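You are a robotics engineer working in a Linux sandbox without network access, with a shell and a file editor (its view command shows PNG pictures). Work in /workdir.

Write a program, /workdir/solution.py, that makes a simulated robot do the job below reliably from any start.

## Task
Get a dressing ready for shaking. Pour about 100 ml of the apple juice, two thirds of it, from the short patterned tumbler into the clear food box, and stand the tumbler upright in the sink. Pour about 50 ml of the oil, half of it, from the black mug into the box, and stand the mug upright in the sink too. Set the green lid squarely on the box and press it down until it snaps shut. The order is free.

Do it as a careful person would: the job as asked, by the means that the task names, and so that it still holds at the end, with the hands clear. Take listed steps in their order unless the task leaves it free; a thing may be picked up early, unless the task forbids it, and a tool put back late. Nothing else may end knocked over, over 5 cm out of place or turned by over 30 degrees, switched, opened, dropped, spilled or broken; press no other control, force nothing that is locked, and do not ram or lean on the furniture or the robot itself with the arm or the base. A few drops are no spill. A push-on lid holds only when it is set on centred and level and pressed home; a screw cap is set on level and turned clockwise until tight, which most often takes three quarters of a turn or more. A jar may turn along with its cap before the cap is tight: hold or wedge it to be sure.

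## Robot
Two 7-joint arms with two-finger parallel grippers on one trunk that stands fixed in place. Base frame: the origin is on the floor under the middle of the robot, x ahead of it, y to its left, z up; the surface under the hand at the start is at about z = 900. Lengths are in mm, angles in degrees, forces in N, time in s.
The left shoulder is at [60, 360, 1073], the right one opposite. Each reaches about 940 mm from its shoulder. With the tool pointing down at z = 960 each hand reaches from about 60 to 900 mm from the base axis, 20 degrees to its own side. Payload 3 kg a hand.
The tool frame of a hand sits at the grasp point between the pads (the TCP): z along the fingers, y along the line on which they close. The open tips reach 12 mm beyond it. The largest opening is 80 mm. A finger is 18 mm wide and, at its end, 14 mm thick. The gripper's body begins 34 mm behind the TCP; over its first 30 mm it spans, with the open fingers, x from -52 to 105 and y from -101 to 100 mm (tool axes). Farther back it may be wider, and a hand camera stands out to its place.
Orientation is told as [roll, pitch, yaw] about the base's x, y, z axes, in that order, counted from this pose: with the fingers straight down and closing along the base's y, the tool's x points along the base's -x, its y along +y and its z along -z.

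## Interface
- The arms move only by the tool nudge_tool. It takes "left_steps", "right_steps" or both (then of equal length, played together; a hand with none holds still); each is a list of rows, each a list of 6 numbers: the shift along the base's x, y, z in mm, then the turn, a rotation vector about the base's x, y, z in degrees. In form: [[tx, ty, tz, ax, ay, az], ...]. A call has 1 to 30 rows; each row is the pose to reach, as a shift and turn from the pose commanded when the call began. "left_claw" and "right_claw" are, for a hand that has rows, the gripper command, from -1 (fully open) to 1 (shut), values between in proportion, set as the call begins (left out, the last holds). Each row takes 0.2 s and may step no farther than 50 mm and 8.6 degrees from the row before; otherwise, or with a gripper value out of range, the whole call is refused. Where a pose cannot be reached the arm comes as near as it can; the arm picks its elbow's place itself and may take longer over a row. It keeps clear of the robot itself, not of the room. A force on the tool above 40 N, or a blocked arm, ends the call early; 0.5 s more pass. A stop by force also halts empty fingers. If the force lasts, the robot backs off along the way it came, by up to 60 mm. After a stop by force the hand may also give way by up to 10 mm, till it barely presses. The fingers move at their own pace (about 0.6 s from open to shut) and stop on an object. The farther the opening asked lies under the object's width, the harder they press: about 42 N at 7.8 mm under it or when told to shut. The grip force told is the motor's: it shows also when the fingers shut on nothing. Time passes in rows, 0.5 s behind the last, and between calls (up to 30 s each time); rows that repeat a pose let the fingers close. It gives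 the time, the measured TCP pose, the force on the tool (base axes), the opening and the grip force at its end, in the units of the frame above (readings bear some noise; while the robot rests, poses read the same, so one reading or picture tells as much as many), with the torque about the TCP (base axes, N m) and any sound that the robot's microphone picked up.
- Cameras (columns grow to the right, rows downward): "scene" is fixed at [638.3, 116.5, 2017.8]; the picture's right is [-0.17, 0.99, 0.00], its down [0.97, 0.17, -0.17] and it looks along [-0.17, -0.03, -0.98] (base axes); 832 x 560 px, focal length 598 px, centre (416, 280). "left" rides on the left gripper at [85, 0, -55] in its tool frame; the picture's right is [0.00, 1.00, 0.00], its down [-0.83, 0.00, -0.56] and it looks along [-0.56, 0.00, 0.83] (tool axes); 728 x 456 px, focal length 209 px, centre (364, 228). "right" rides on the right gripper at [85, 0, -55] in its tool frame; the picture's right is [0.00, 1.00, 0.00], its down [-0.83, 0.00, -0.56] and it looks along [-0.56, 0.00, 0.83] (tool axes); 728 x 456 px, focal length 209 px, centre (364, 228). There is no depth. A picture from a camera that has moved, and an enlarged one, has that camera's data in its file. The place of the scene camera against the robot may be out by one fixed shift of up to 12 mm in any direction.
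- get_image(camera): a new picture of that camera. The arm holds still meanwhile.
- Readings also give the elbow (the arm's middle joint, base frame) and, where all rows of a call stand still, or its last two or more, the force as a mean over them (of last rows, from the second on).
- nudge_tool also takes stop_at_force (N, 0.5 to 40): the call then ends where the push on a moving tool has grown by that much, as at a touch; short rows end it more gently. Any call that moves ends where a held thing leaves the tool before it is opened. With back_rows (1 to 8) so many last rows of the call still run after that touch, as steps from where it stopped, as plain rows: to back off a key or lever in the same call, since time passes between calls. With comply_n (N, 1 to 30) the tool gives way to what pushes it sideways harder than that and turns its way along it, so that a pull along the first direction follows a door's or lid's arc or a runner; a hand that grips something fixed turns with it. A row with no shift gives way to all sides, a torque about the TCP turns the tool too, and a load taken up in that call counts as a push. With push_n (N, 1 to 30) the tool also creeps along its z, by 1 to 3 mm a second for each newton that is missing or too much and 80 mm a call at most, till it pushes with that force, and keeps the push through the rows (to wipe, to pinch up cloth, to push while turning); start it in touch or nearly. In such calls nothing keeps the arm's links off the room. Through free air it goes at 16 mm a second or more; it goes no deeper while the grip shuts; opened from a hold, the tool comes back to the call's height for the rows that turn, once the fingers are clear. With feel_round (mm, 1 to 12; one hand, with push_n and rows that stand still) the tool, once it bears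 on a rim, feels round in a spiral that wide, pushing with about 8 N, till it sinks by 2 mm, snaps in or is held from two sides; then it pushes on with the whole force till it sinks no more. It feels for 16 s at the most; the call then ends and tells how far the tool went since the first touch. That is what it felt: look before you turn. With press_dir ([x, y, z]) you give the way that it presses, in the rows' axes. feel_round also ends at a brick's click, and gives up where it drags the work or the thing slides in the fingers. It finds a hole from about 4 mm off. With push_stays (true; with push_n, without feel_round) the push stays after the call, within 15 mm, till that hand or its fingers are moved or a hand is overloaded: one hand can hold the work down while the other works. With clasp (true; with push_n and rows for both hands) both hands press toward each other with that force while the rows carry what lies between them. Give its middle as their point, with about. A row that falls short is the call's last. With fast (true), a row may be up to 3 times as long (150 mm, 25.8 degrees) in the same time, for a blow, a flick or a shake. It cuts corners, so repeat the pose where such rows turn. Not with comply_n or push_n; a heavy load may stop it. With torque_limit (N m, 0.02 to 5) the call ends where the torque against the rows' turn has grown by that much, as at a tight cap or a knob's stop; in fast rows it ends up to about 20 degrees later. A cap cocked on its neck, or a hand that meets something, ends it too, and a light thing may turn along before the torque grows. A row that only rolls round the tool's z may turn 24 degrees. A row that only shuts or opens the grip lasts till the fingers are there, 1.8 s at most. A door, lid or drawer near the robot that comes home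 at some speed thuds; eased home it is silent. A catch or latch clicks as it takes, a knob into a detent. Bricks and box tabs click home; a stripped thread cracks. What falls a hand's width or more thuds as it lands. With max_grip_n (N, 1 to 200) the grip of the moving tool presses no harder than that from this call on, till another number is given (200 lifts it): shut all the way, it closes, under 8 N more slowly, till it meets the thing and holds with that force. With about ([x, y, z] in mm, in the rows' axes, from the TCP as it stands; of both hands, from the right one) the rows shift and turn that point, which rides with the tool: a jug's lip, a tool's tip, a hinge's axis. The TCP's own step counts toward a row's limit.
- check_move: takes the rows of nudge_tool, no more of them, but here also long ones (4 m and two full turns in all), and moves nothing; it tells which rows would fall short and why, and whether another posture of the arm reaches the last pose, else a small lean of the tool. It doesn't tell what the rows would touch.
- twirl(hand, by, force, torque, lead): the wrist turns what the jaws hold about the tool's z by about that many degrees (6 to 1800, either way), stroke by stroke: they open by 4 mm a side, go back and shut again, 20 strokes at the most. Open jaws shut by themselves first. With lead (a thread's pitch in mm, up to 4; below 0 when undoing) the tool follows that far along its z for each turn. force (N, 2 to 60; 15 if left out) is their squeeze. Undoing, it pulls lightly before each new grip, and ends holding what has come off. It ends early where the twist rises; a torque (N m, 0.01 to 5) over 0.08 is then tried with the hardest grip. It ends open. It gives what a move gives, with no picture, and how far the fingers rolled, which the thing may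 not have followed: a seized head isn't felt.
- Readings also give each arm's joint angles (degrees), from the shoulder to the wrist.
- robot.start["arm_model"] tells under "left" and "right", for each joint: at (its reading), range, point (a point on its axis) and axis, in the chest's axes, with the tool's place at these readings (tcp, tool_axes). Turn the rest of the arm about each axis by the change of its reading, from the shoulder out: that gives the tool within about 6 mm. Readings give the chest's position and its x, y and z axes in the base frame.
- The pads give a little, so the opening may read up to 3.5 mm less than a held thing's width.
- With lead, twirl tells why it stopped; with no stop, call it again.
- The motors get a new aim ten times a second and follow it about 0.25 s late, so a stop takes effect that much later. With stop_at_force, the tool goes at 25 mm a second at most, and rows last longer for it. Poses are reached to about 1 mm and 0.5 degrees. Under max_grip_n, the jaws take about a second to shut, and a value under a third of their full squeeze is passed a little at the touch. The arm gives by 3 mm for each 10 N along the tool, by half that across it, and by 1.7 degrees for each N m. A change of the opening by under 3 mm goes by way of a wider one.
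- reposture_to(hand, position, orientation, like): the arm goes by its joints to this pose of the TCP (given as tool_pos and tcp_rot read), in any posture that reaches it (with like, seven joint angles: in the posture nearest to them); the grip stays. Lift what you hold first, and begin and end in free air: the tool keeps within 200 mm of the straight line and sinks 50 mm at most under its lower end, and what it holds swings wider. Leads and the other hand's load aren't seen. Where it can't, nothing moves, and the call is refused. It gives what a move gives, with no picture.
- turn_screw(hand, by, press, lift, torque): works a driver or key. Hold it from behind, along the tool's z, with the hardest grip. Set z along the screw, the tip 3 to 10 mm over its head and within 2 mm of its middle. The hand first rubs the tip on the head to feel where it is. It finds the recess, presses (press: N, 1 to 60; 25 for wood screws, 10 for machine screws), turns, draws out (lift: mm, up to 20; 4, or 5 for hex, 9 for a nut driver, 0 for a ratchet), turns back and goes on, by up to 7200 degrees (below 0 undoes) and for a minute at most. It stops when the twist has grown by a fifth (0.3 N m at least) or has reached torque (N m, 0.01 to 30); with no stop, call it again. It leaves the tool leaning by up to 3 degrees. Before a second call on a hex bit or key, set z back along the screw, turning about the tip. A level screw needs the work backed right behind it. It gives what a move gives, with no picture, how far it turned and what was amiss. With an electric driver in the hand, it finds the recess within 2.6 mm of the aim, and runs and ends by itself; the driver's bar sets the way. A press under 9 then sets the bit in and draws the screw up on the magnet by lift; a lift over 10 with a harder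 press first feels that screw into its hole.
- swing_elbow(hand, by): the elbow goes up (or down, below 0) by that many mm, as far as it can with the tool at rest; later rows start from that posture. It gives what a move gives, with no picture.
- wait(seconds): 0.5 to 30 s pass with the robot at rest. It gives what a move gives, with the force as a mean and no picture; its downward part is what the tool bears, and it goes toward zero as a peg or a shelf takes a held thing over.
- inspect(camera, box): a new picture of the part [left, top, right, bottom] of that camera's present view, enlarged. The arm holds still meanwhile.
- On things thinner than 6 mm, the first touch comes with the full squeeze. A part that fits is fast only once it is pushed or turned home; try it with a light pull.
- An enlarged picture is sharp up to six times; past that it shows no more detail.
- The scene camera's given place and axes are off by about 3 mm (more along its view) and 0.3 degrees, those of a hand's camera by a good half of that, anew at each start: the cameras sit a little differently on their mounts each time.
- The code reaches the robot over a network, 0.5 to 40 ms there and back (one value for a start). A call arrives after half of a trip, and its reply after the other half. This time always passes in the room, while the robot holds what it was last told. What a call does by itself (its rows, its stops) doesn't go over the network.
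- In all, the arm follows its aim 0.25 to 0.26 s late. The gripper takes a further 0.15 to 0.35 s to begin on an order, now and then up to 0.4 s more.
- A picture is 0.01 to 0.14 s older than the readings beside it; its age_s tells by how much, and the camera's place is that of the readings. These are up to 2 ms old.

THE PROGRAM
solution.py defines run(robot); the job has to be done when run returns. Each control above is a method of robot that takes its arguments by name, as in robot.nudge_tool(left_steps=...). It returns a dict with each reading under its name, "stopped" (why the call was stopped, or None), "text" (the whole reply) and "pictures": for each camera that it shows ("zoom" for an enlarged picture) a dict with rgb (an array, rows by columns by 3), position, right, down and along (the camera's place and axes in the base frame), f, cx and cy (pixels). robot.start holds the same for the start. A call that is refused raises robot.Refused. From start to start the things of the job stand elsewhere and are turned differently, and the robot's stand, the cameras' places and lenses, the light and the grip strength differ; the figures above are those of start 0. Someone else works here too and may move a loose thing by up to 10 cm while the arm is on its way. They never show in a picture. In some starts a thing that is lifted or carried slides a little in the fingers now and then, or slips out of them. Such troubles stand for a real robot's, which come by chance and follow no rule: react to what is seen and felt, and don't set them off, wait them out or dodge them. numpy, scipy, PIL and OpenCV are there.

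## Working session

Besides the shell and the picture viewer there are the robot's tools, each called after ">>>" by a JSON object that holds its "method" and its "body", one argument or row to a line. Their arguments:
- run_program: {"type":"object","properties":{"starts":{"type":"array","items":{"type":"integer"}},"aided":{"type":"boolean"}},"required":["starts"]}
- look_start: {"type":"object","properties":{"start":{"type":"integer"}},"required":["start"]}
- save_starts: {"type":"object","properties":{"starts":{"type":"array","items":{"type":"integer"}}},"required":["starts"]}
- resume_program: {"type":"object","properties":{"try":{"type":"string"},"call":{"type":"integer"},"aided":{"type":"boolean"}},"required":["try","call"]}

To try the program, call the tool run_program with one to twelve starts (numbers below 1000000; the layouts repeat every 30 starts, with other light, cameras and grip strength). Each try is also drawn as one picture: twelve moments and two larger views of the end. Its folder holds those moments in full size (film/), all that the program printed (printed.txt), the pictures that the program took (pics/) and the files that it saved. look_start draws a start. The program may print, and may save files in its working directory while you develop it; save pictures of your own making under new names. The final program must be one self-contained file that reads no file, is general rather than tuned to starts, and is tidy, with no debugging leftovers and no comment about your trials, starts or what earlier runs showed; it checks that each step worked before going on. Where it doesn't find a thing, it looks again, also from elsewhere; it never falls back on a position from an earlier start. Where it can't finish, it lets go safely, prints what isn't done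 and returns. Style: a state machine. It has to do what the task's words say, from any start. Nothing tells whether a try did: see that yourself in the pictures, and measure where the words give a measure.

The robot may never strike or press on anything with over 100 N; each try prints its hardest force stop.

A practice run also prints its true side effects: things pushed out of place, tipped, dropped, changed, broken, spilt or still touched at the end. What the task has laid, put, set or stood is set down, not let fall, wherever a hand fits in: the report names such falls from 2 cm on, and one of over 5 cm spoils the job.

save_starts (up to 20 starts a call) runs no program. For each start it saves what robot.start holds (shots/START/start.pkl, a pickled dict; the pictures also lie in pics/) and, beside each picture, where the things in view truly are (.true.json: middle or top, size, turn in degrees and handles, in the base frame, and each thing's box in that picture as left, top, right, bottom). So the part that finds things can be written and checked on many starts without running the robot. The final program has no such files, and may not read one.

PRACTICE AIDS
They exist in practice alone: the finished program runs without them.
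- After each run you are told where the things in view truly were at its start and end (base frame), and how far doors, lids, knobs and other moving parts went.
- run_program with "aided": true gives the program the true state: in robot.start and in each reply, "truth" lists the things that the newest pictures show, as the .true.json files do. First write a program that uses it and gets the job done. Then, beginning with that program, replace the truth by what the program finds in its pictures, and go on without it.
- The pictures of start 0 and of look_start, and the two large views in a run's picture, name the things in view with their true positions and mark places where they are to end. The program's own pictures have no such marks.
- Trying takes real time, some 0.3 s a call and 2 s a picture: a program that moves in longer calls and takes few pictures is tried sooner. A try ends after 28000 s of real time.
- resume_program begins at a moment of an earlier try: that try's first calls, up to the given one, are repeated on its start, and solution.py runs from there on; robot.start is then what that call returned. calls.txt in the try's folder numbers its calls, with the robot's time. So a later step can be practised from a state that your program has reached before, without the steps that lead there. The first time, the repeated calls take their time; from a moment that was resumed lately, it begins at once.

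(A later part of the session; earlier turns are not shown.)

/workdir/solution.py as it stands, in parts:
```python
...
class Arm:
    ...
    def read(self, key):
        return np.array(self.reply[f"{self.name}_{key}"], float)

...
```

View /tmp/e1.png

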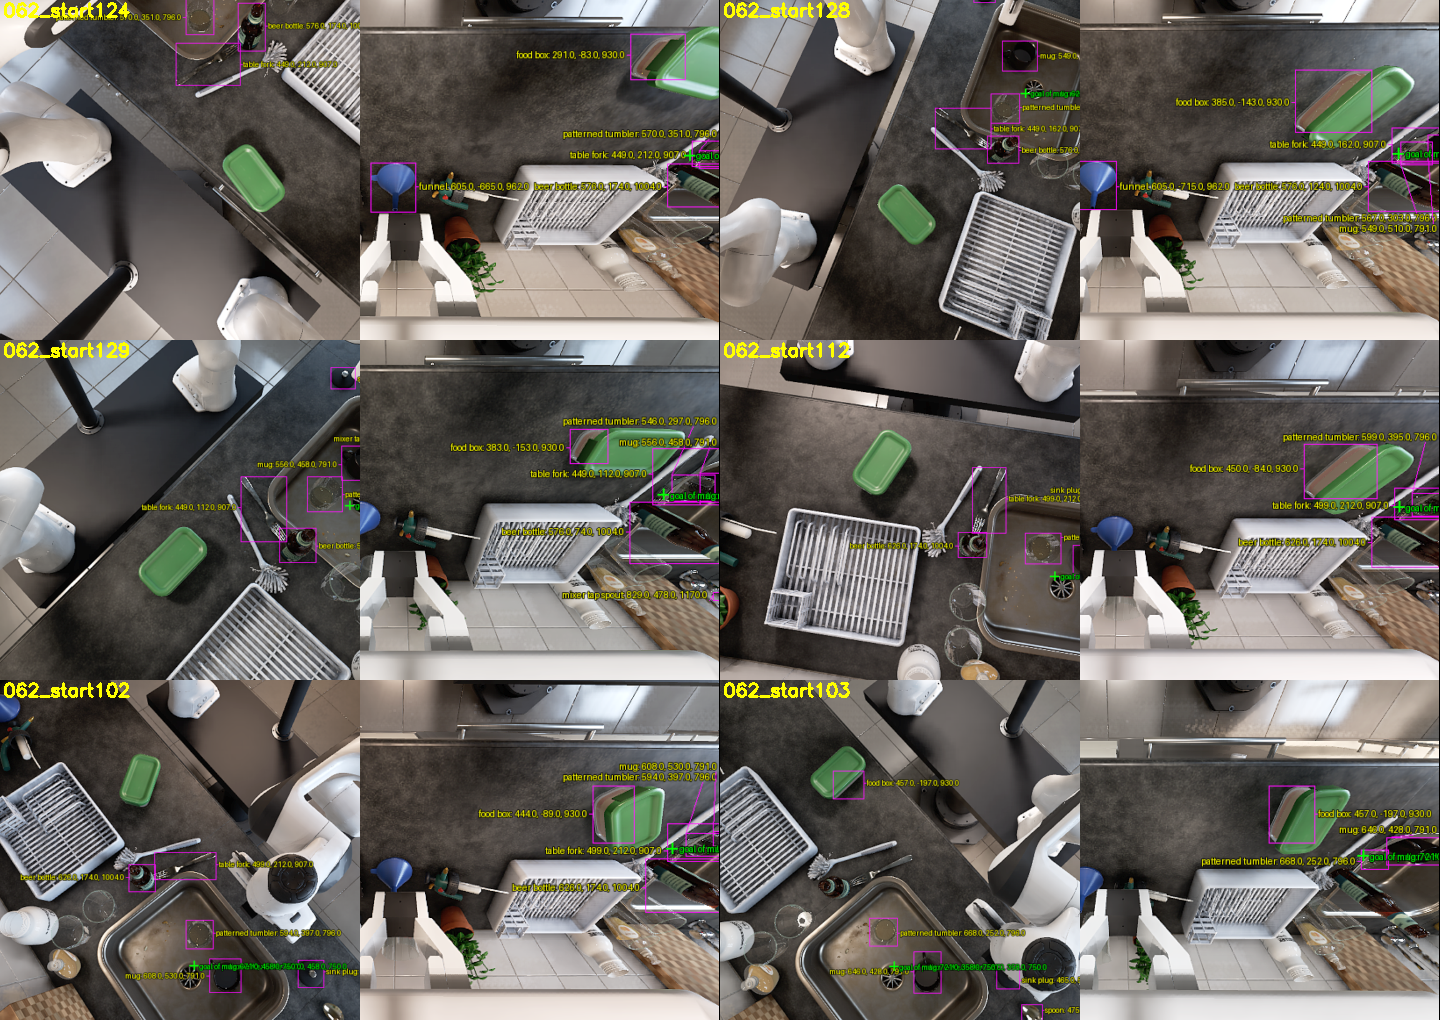

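View /tmp/e2.png

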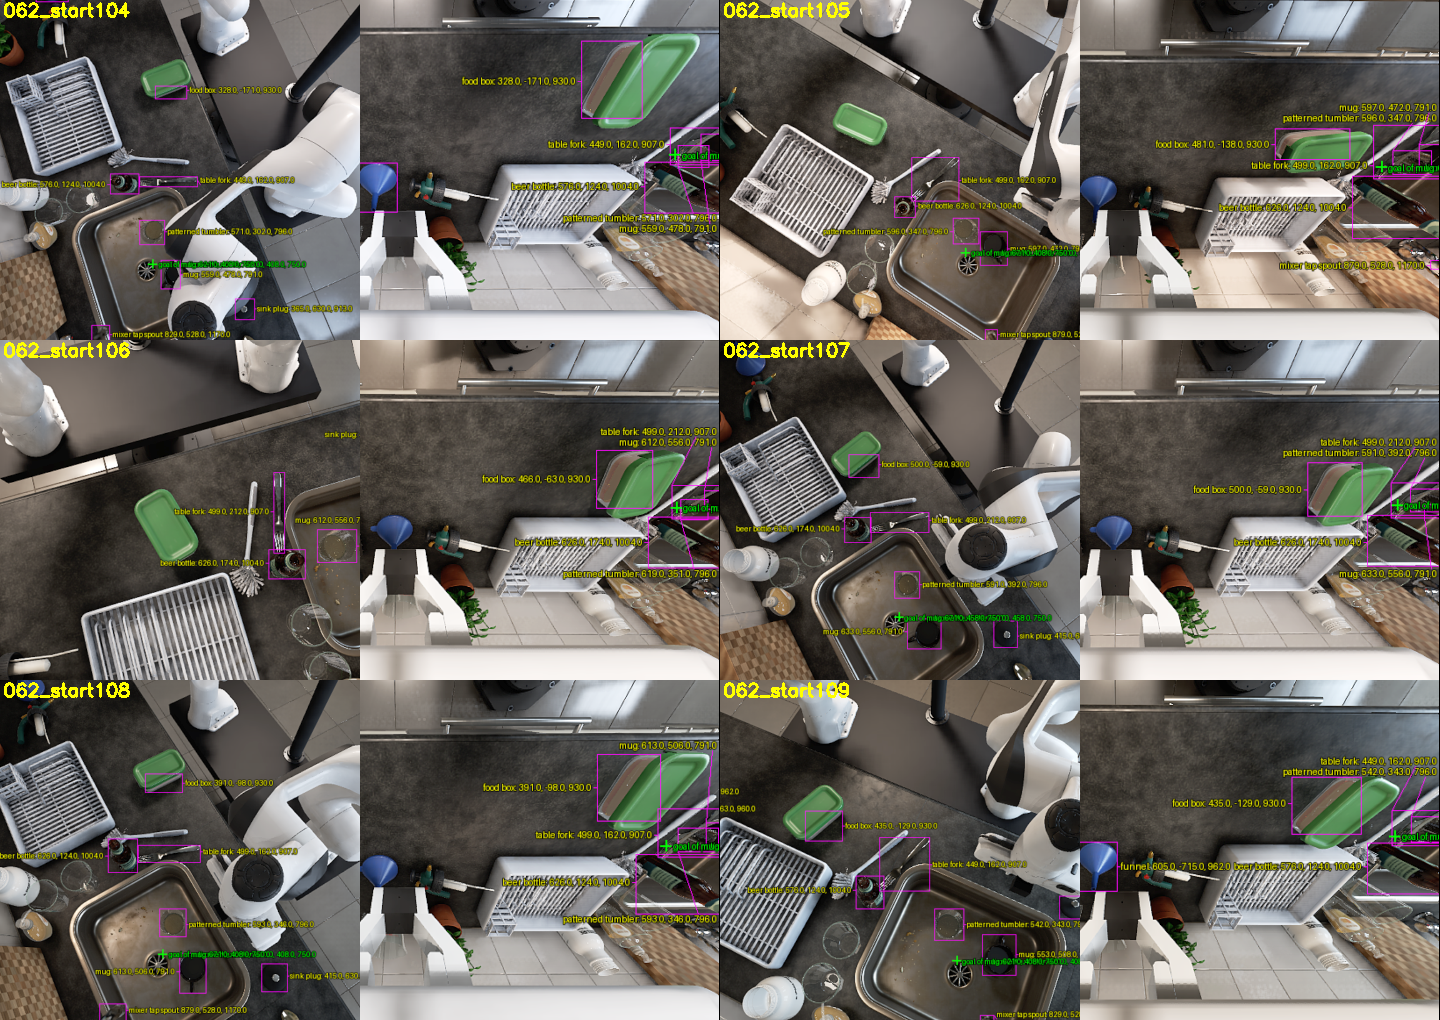

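View /workdir/runs/062_start106/film.png

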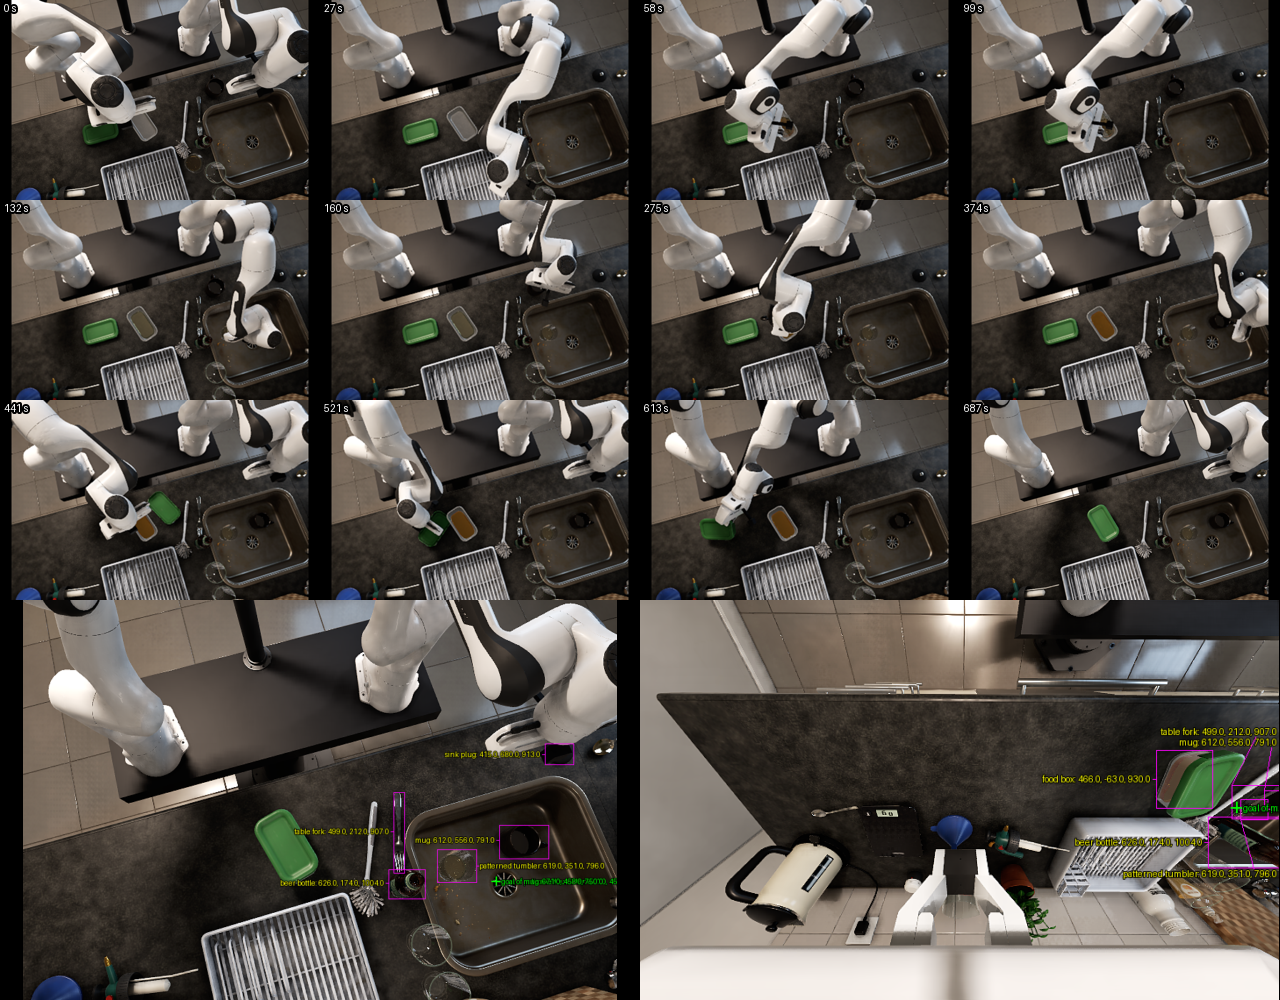

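```bash
cd /workdir; sed -n 1,330p solution.py; python -m pyflakes solution.py; python -m pycodestyle --max-line-length=120 solution.py 2>&1 | head
```

```text
"""Pour juice and oil into the food box, stand both cups in the sink and snap the lid on.

The left hand pinches each cup by its rim and pours by weight; the right hand sets the lid.
Everything is found with the hand cameras. Lengths are in mm, angles in degrees, forces in N.
"""
from dataclasses import dataclass

import cv2
import numpy as np
from scipy.ndimage import gaussian_filter1d
from scipy.optimize import least_squares
from scipy.spatial.transform import Rotation

COUNTER = 900.0
SINK_FLOOR = COUNTER - 150.0
BOX_TOP = COUNTER + 61.0
LID_ON_COUNTER = COUNTER + 12.7  # heights of the lid's middle
LID_ON_RIM = BOX_TOP + 8.5
GRAMS_PER_N = 1000 / 9.81
FINGERS_DOWN = np.diag([-1.0, 1.0, -1.0])
CAMERA = np.array([85.0, 0.0, -55.0])  # in the tool frame
UP = np.array([0.0, 0.0, 1.0])


@dataclass(frozen=True)
class Cup:
    name: str
    liquid: str
    radius: float  # at the rim
    height: float
    taper: float  # lean of the wall
    depth: float  # of the pinch under the rim
    density: float  # g per ml
    dose: float  # ml to pour
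    tilt: float  # at which about that much has run out
    ml_per_degree: float
    weighing: float  # seconds
    sink_side: int  # the half of the sink that it goes to


TUMBLER = Cup("tumbler", "juice", 41.0, 93.0, 5.0, 23.0, 1.04, 100.0, 70.0, 4.6, 15.0, -1)
MUG = Cup("mug", "oil", 40.0, 82.0, 0.0, 29.0, 0.92, 50.0, 71.0, 3.9, 30.0, 1)


class Trouble(Exception):
    """A step did not work."""


# ---------------------------------------------------------------------------------- geometry
# A pose is [x, y, z, yaw, lean x, lean y]: fingers down, leaned about a level axis, then yawed.

def wrap(angle, period=360.0):
    return (angle + period / 2) % period - period / 2


def heading(angle):
    return np.array([np.cos(np.radians(angle)), np.sin(np.radians(angle)), 0.0])


def bearing(vector):
    return np.degrees(np.arctan2(vector[1], vector[0]))


def distance(first, second):
    return float(np.linalg.norm(np.subtract(first[:2], second[:2])))


def turn(rotation_vector):
    return Rotation.from_rotvec(np.radians(rotation_vector)).as_matrix()


def turn_between(start, end):
    return np.degrees(Rotation.from_matrix(end @ np.swapaxes(start, -1, -2)).as_rotvec())


def axes_of(poses):
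    poses = np.asarray(poses, float)
    flat = poses.reshape(-1, 6)
    lean = np.c_[flat[:, 4:], np.zeros(len(flat))]
    axes = turn(flat[:, 3:4] * UP) @ turn(lean) @ FINGERS_DOWN
    return axes.reshape(poses.shape[:-1] + (3, 3))


def pose_of(position, axes, near_yaw):
    rotation = axes @ FINGERS_DOWN
    yaw = bearing((rotation[0, 0] + rotation[1, 1], rotation[1, 0] - rotation[0, 1]))
    lean = turn_between(np.eye(3), turn(-yaw * UP) @ rotation)
    return np.r_[position, near_yaw + wrap(yaw - near_yaw), lean[:2]]


def at_height(pose, z):
    return np.r_[pose[:2], z, pose[3:]]


def shifted(pose, shift):
    return np.r_[pose[:3] + shift, pose[3:]]


def drawn_back(pose, way):
    return shifted(pose, -way * axes_of(pose)[:, 2])


def outline(length, width, corner, count=48):
    """Evenly spaced points and outward normals of a rounded rectangle with these half sizes."""
    angles = np.radians(np.concatenate([np.linspace(a, a + 90, 16) for a in range(0, 361, 90)])[:65])
    normals = np.c_[np.cos(angles), np.sin(angles)]
    quadrants = np.repeat([(1, 1), (-1, 1), (-1, -1), (1, -1), (1, 1)], 16, 0)[:65]
    points = quadrants * [length - corner, width - corner] + corner * normals
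    way = np.r_[0, np.cumsum(np.linalg.norm(np.diff(points, axis=0), axis=1))]
    stops = (np.arange(count) + 0.5) / count * way[-1]
    return [np.stack([np.interp(stops, way, column) for column in curve.T], 1) for curve in (points, normals)]


def circle(radius, count=32):
    return outline(radius, radius, radius, count)


def beads(curve, z, radius):
    """Spheres [x, y, z, radius] along a level curve."""
    return np.c_[curve[0], np.tile([z, radius], (len(curve[0]), 1))]


@dataclass
class Place:
    """Where a thing stands: its middle and its turn (long side, or handle)."""
    xy: np.ndarray
    yaw: float = 0.0

    def point(self, along=0.0, across=0.0, z=0.0):
        return np.r_[self.xy, z] + along * heading(self.yaw) + across * heading(self.yaw + 90)

    def frame(self, z):
        return Frame(self.point(z=z), turn(self.yaw * UP))

    def gap(self, points, half, corner):
        """Level distance of points from a rounded rectangle standing here; below 0 inside."""
        offset = points[..., :2] - self.xy
        a = np.abs(offset @ heading(self.yaw)[:2]) - half[0] + corner
        b = np.abs(offset @ heading(self.yaw + 90)[:2]) - half[1] + corner
        return np.hypot(np.maximum(a, 0), np.maximum(b, 0)) + np.minimum(np.maximum(a, b), 0) - corner


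@dataclass
class Frame:
    """A position and axes in space; a @ b is b, given in a, seen from outside a."""
    origin: np.ndarray
    axes: np.ndarray

    @classmethod
    def of(cls, pose):
        return cls(pose[:3], axes_of(pose))

    def __matmul__(self, other):
        return Frame(self.origin + self.axes @ other.origin, self.axes @ other.axes)

    def turned(self, rotation_vector):
        return Frame(self.origin, self.axes @ turn(rotation_vector))

    def inverse(self):
        return Frame(-self.origin @ self.axes, self.axes.T)

    def points(self, local):
        return self.origin + np.asarray(local, float) @ self.axes.T

    @property
    def place(self):
        return Place(self.origin[:2], bearing(self.axes[:, 0]))

    @property
    def tilt(self):
        return np.degrees(np.arccos(min(self.axes[2, 2], 1.0)))


# ------------------------------------------------------------------------------------ vision

class View:
    """A picture split into layers of lightness and tint that hardly depend on the exposure."""

    def __init__(self, picture):
        self.position = np.array(picture["position"], float)
        self.basis = np.array([picture["right"], picture["down"], picture["along"]], float)
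        self.focal, self.centre = picture["f"], np.array([picture["cx"], picture["cy"]]) - 0.5
        logs = np.log(picture["rgb"].astype(np.float32) + 10)
        cast = np.median(logs - logs[..., 1:2], (0, 1))
        red, green, blue = (logs - np.clip(cast, -0.12, 0.12)).transpose(2, 0, 1)
        light = (red + green + blue) / 3
        self.layers = {"light": light - np.median(light), "green": green - np.maximum(red, blue),
                       "yellow": np.minimum(red, green) - blue, "red": red - green}

    def project(self, points):
        seen = (points - self.position) @ self.basis.T
        return self.centre + self.focal * seen[..., :2] / np.maximum(seen[..., 2:], 1.0)

    def pixel_size(self, point):
        return max((point - self.position) @ self.basis[2], 30.0) / self.focal

    def sample(self, layer, pixels, blur):
        """The layer at the pixels (rows by columns by 2); NaN outside the picture."""
        soft = cv2.GaussianBlur(self.layers[layer], (0, 0), max(blur, 0.6))
        pixels = np.clip(pixels, -9, 9000).astype(np.float32)
        return cv2.remap(soft, pixels[..., 0], pixels[..., 1], cv2.INTER_LINEAR, borderValue=np.nan)

    def plan(self, layer, centre, line, blur):
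        """The layer as seen from straight above, on a level square grid about the centre."""
        grid = centre + np.stack(np.broadcast_arrays(line[:, None], line, 0.0), -1)
        return self.sample(layer, self.project(grid), blur / self.pixel_size(centre))


@dataclass
class Mark:
    """A level curve on a thing, along which a layer is high, steps down outward, or has a ridge."""
    kind: str
    layer: str
    height: float
    curve: list
    contrast: float  # typical; below 0 for the opposite
    weight: float = 1.0
    width: float = 1.0


@dataclass
class Looks:
    marks: list
    sure: float  # the score from which on it is believed
    yaws: tuple = (0.0,)


def tumbler_looks(poured):
    level = 55 - poured / 3.5
    return Looks([Mark("high", "yellow", level, circle(28, 12), 0.15, 0.5),
                  Mark("high", "yellow", level, circle(12, 6), 0.15, 0.5),
                  Mark("step", "yellow", level, circle(35 - poured / 40), 0.08, width=2),
                  Mark("ridge", "light", 93, circle(40, 48), 0.04, width=2)], 0.40)


LOOKS = {
    "sink": Looks([Mark("step", "light", 2, outline(200, 240, 75, 72), 0.4, width=2),
                   Mark("step", "yellow", 2, outline(200, 240, 75, 72), 0.07, 0.5, 2)], 0.26, (-4, 0, 4)),
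    "drainer": Looks([Mark("step", "light", 76, outline(170, 145, 20, 64), 0.4, width=2),
                      Mark("high", "light", 76, outline(165, 140, 16), 0.7, 0.5),
                      Mark("high", "light", 76, outline(185, 160, 30), -0.7, 0.5)], 0.2, (86, 90, 94)),
    "box": Looks([Mark("step", "light", 60, outline(81, 45, 26), 0.2),
                  Mark("ridge", "light", 61, outline(78.5, 42.5, 23.5), 0.1, width=4),
                  Mark("high", "light", 61, outline(72, 36, 20, 24), 0.4, 0.4),
                  Mark("high", "light", 61, outline(98, 62, 40, 24), -0.6, 0.4)], 0.36, range(0, 180, 6)),
    "lid": Looks([Mark("step", "green", 13, outline(87, 50, 31), 0.15, width=2),
                  Mark("high", "green", 20, outline(70, 33, 20, 24), 0.25)], 0.46, range(0, 180, 10)),
    "mug": Looks([Mark("ridge", "light", 82, circle(38.5), 0.25, width=3),
                  Mark("step", "light", 81, circle(36.5), -0.4),
                  Mark("high", "light", 82, circle(31, 16), -0.5, 0.7)], 0.40),
    "tumbler": tumbler_looks(0.0),
    "glass": Looks([Mark("ridge", "green", 129, circle(41.5, 48), 0.02, width=3),
                    Mark("ridge", "light", 129, circle(41.5, 48), 0.1, 0.5, 3)], 0.21),
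    "bottle": Looks([Mark("high", "red", 204, circle(8, 8), 0.3),
                     Mark("step", "red", 203, circle(13, 16), 0.2),
                     Mark("step", "red", 182, circle(14, 16), 0.2),
                     Mark("step", "red", 147, circle(17.5, 16), -0.2),
                     Mark("step", "light", 105, circle(29, 24), -0.3)], 0.235),
}


def strength(value):
    return np.nan_to_num(value / (1 + np.abs(value)))


def score_map(view, marks, foot, centre, cells, step, yaws):
    """How well the marks fit at each turn and each spot of a square grid about the centre."""
    scores = np.zeros((len(yaws), 2 * cells + 1, 2 * cells + 1), np.float32)
    for mark in marks:
        points, normals = mark.curve
        middle = np.r_[centre, foot + mark.height]
        span = max(mark.width, 1.3 * step, min(1.2 * view.pixel_size(middle), 3.0))
        margin = int((np.linalg.norm(points, axis=1).max() + span) / step) + 2
        line = np.arange(-cells - margin, cells + margin + 1) * step
        plan = view.plan(mark.layer, middle, line, 0.4 * span) / mark.contrast

        def at(offset):
            row, column = margin + np.rint(offset / step).astype(int)
            return plan[row:row + 2 * cells + 1, column:column + 2 * cells + 1]

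        for score, yaw in zip(scores, yaws):
            rotation = turn(yaw * UP)[:2, :2].T
            for point, out in zip(points @ rotation, span * normals @ rotation):
                if mark.kind == "high":
                    value = at(point)
                elif mark.kind == "step":
                    value = at(point - out) - at(point + out)
                else:
                    value = np.maximum(at(point) - np.maximum(at(point - out), at(point + out)), 0)
                score += strength(value) * (mark.weight / len(points))
    return scores / sum(mark.weight for mark in marks)


def locate(views, looks, centre, reach, foot=COUNTER, count=1):
    """The best places of a thing within reach of the centre, each with its score."""

    def best(centre, reach, step, yaws, count=1):
        cells = int(np.ceil(reach / step))
        scores = np.mean([score_map(view, looks.marks, foot, centre, cells, step, yaws) for view in views], 0)
        line = np.arange(-cells, cells + 1) * step
        for _ in range(count):
            k, i, j = np.unravel_index(np.argmax(scores), scores.shape)
            yield Place(centre + np.array([line[i], line[j]]), yaws[k]), float(scores[k, i, j])
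            scores[:, np.hypot(line[:, None] - line[i], line - line[j]) < 45] = -1

    coarse = float(np.clip(reach / 60, 2.0, 4.0))
    spread = np.linspace(-1, 1, 5) * np.diff(looks.yaws)[0] if len(looks.yaws) > 1 else np.zeros(1)
    found = [next(best(place.xy, 2 * coarse, 1.5, place.yaw + 0.7 * spread))
             for place, score in best(centre, reach, coarse, looks.yaws, count + 5) if score > -1]
    found.sort(key=lambda pair: -pair[1])
    return [next(best(place.xy, 2.5, 0.6, place.yaw + 0.2 * spread)) for place, _ in found[:count]]


def handle_evidence(view, xy):
    """For every 1.5 degrees round the mug, how strongly a bar points away from it."""
    line = np.arange(-125, 125, 0.7)
    plan = view.plan("light", np.r_[xy, COUNTER + 68], line, 0.7)
    beside = np.nan_to_num(plan[:, np.abs(line) > 45])
    plan = np.nan_to_num(plan - np.median(beside, 1, keepdims=True))  # without the edges of sink and counter
    radii, angles = np.arange(45, 66, 1.4), np.radians(np.arange(0, 360, 1.5))[:, None]
    columns, rows = ((np.float32(radii * wave(angles)) + 125) / 0.7 for wave in (np.sin, np.cos))
    polar = cv2.remap(plan, columns, rows, cv2.INTER_LINEAR)
    across = np.abs(np.roll(polar, 1, 0) - np.roll(polar, -1, 0))
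    along = 2 * np.abs(np.gradient(polar, axis=1))
    return gaussian_filter1d(strength((across - 2 * along) / 0.4).clip(0).mean(1), 3, mode="wrap")


def sight_lid(view, xy):
    """The frame of the lid near xy, however it lies, from its green silhouette; None if it is not there."""
    near = np.r_[xy, COUNTER + 35]
python3.13: No module named pycodestyle
python3.13: No module named pyflakes
```

```bash
cd /workdir; python - <<'EOF'
import ast,re
src=open('solution.py').read(); t=ast.parse(src)
names=set()
for n in ast.walk(t):
    if isinstance(n,(ast.FunctionDef,ast.ClassDef)): names.add(n.name)
    if isinstance(n,ast.Assign):
        for x in n.targets:
            for y in ast.walk(x):
                if isinstance(y,ast.Name): names.add(y.id)
                if isinstance(y,ast.Attribute): names.add(y.attr)
print([n for n in names if len(re.findall(r'\b'+n+r'\b',src))<2])
L=src.split('\n')
for i,l in enumerate(L):
    if re.match(r'\s*(def|class|@)\b',l) and i and L[i-1].strip() and not L[i-1].strip().startswith(('@','#','"""')) and not L[i-1].rstrip().endswith(':'): print('no blank before',i+1,l)
    if i>2 and not l.strip() and not L[i-1].strip() and not L[i-2].strip(): print('3 blanks',i+1)
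print(re.findall(r'(?i).*\b(?:trial|start \d|earlier run|try \d|debug|todo)\b.*',src))
EOF
grep -n "def holds" -B6 -A3 solution.py | head -30
```

```text
['__matmul__']
[]
924-        return np.array(self.reply[f"{self.name}_{key}"], float)
925-
926-    @property
927-    def joints(self):
928-        return np.radians(self.read("joint angles"))
929-
930:    def holds(self, least, most):
931-        """Whether the fingers squeeze something of a thickness in this range."""
932-        return least < self.read("grip_width") < most and self.read("grip_force") > 5
933-
--
1475-                arm.rise(BOX_TOP + 60)
1476-                return self.finish
1477-        raise Trouble("the lid does not snap")
1478-
1479-    # Recovering and ending
1480-
1481:    def holds_cup(self):
1482-        return self.hold is not None and self.left.holds(*CUP_WALL)
1483-
1484:    def holds_lid(self):
1485-        return self.lid_pinch is not None and self.right.holds(*BORDER)
1486-
1487-    def after_trouble(self, state):
```

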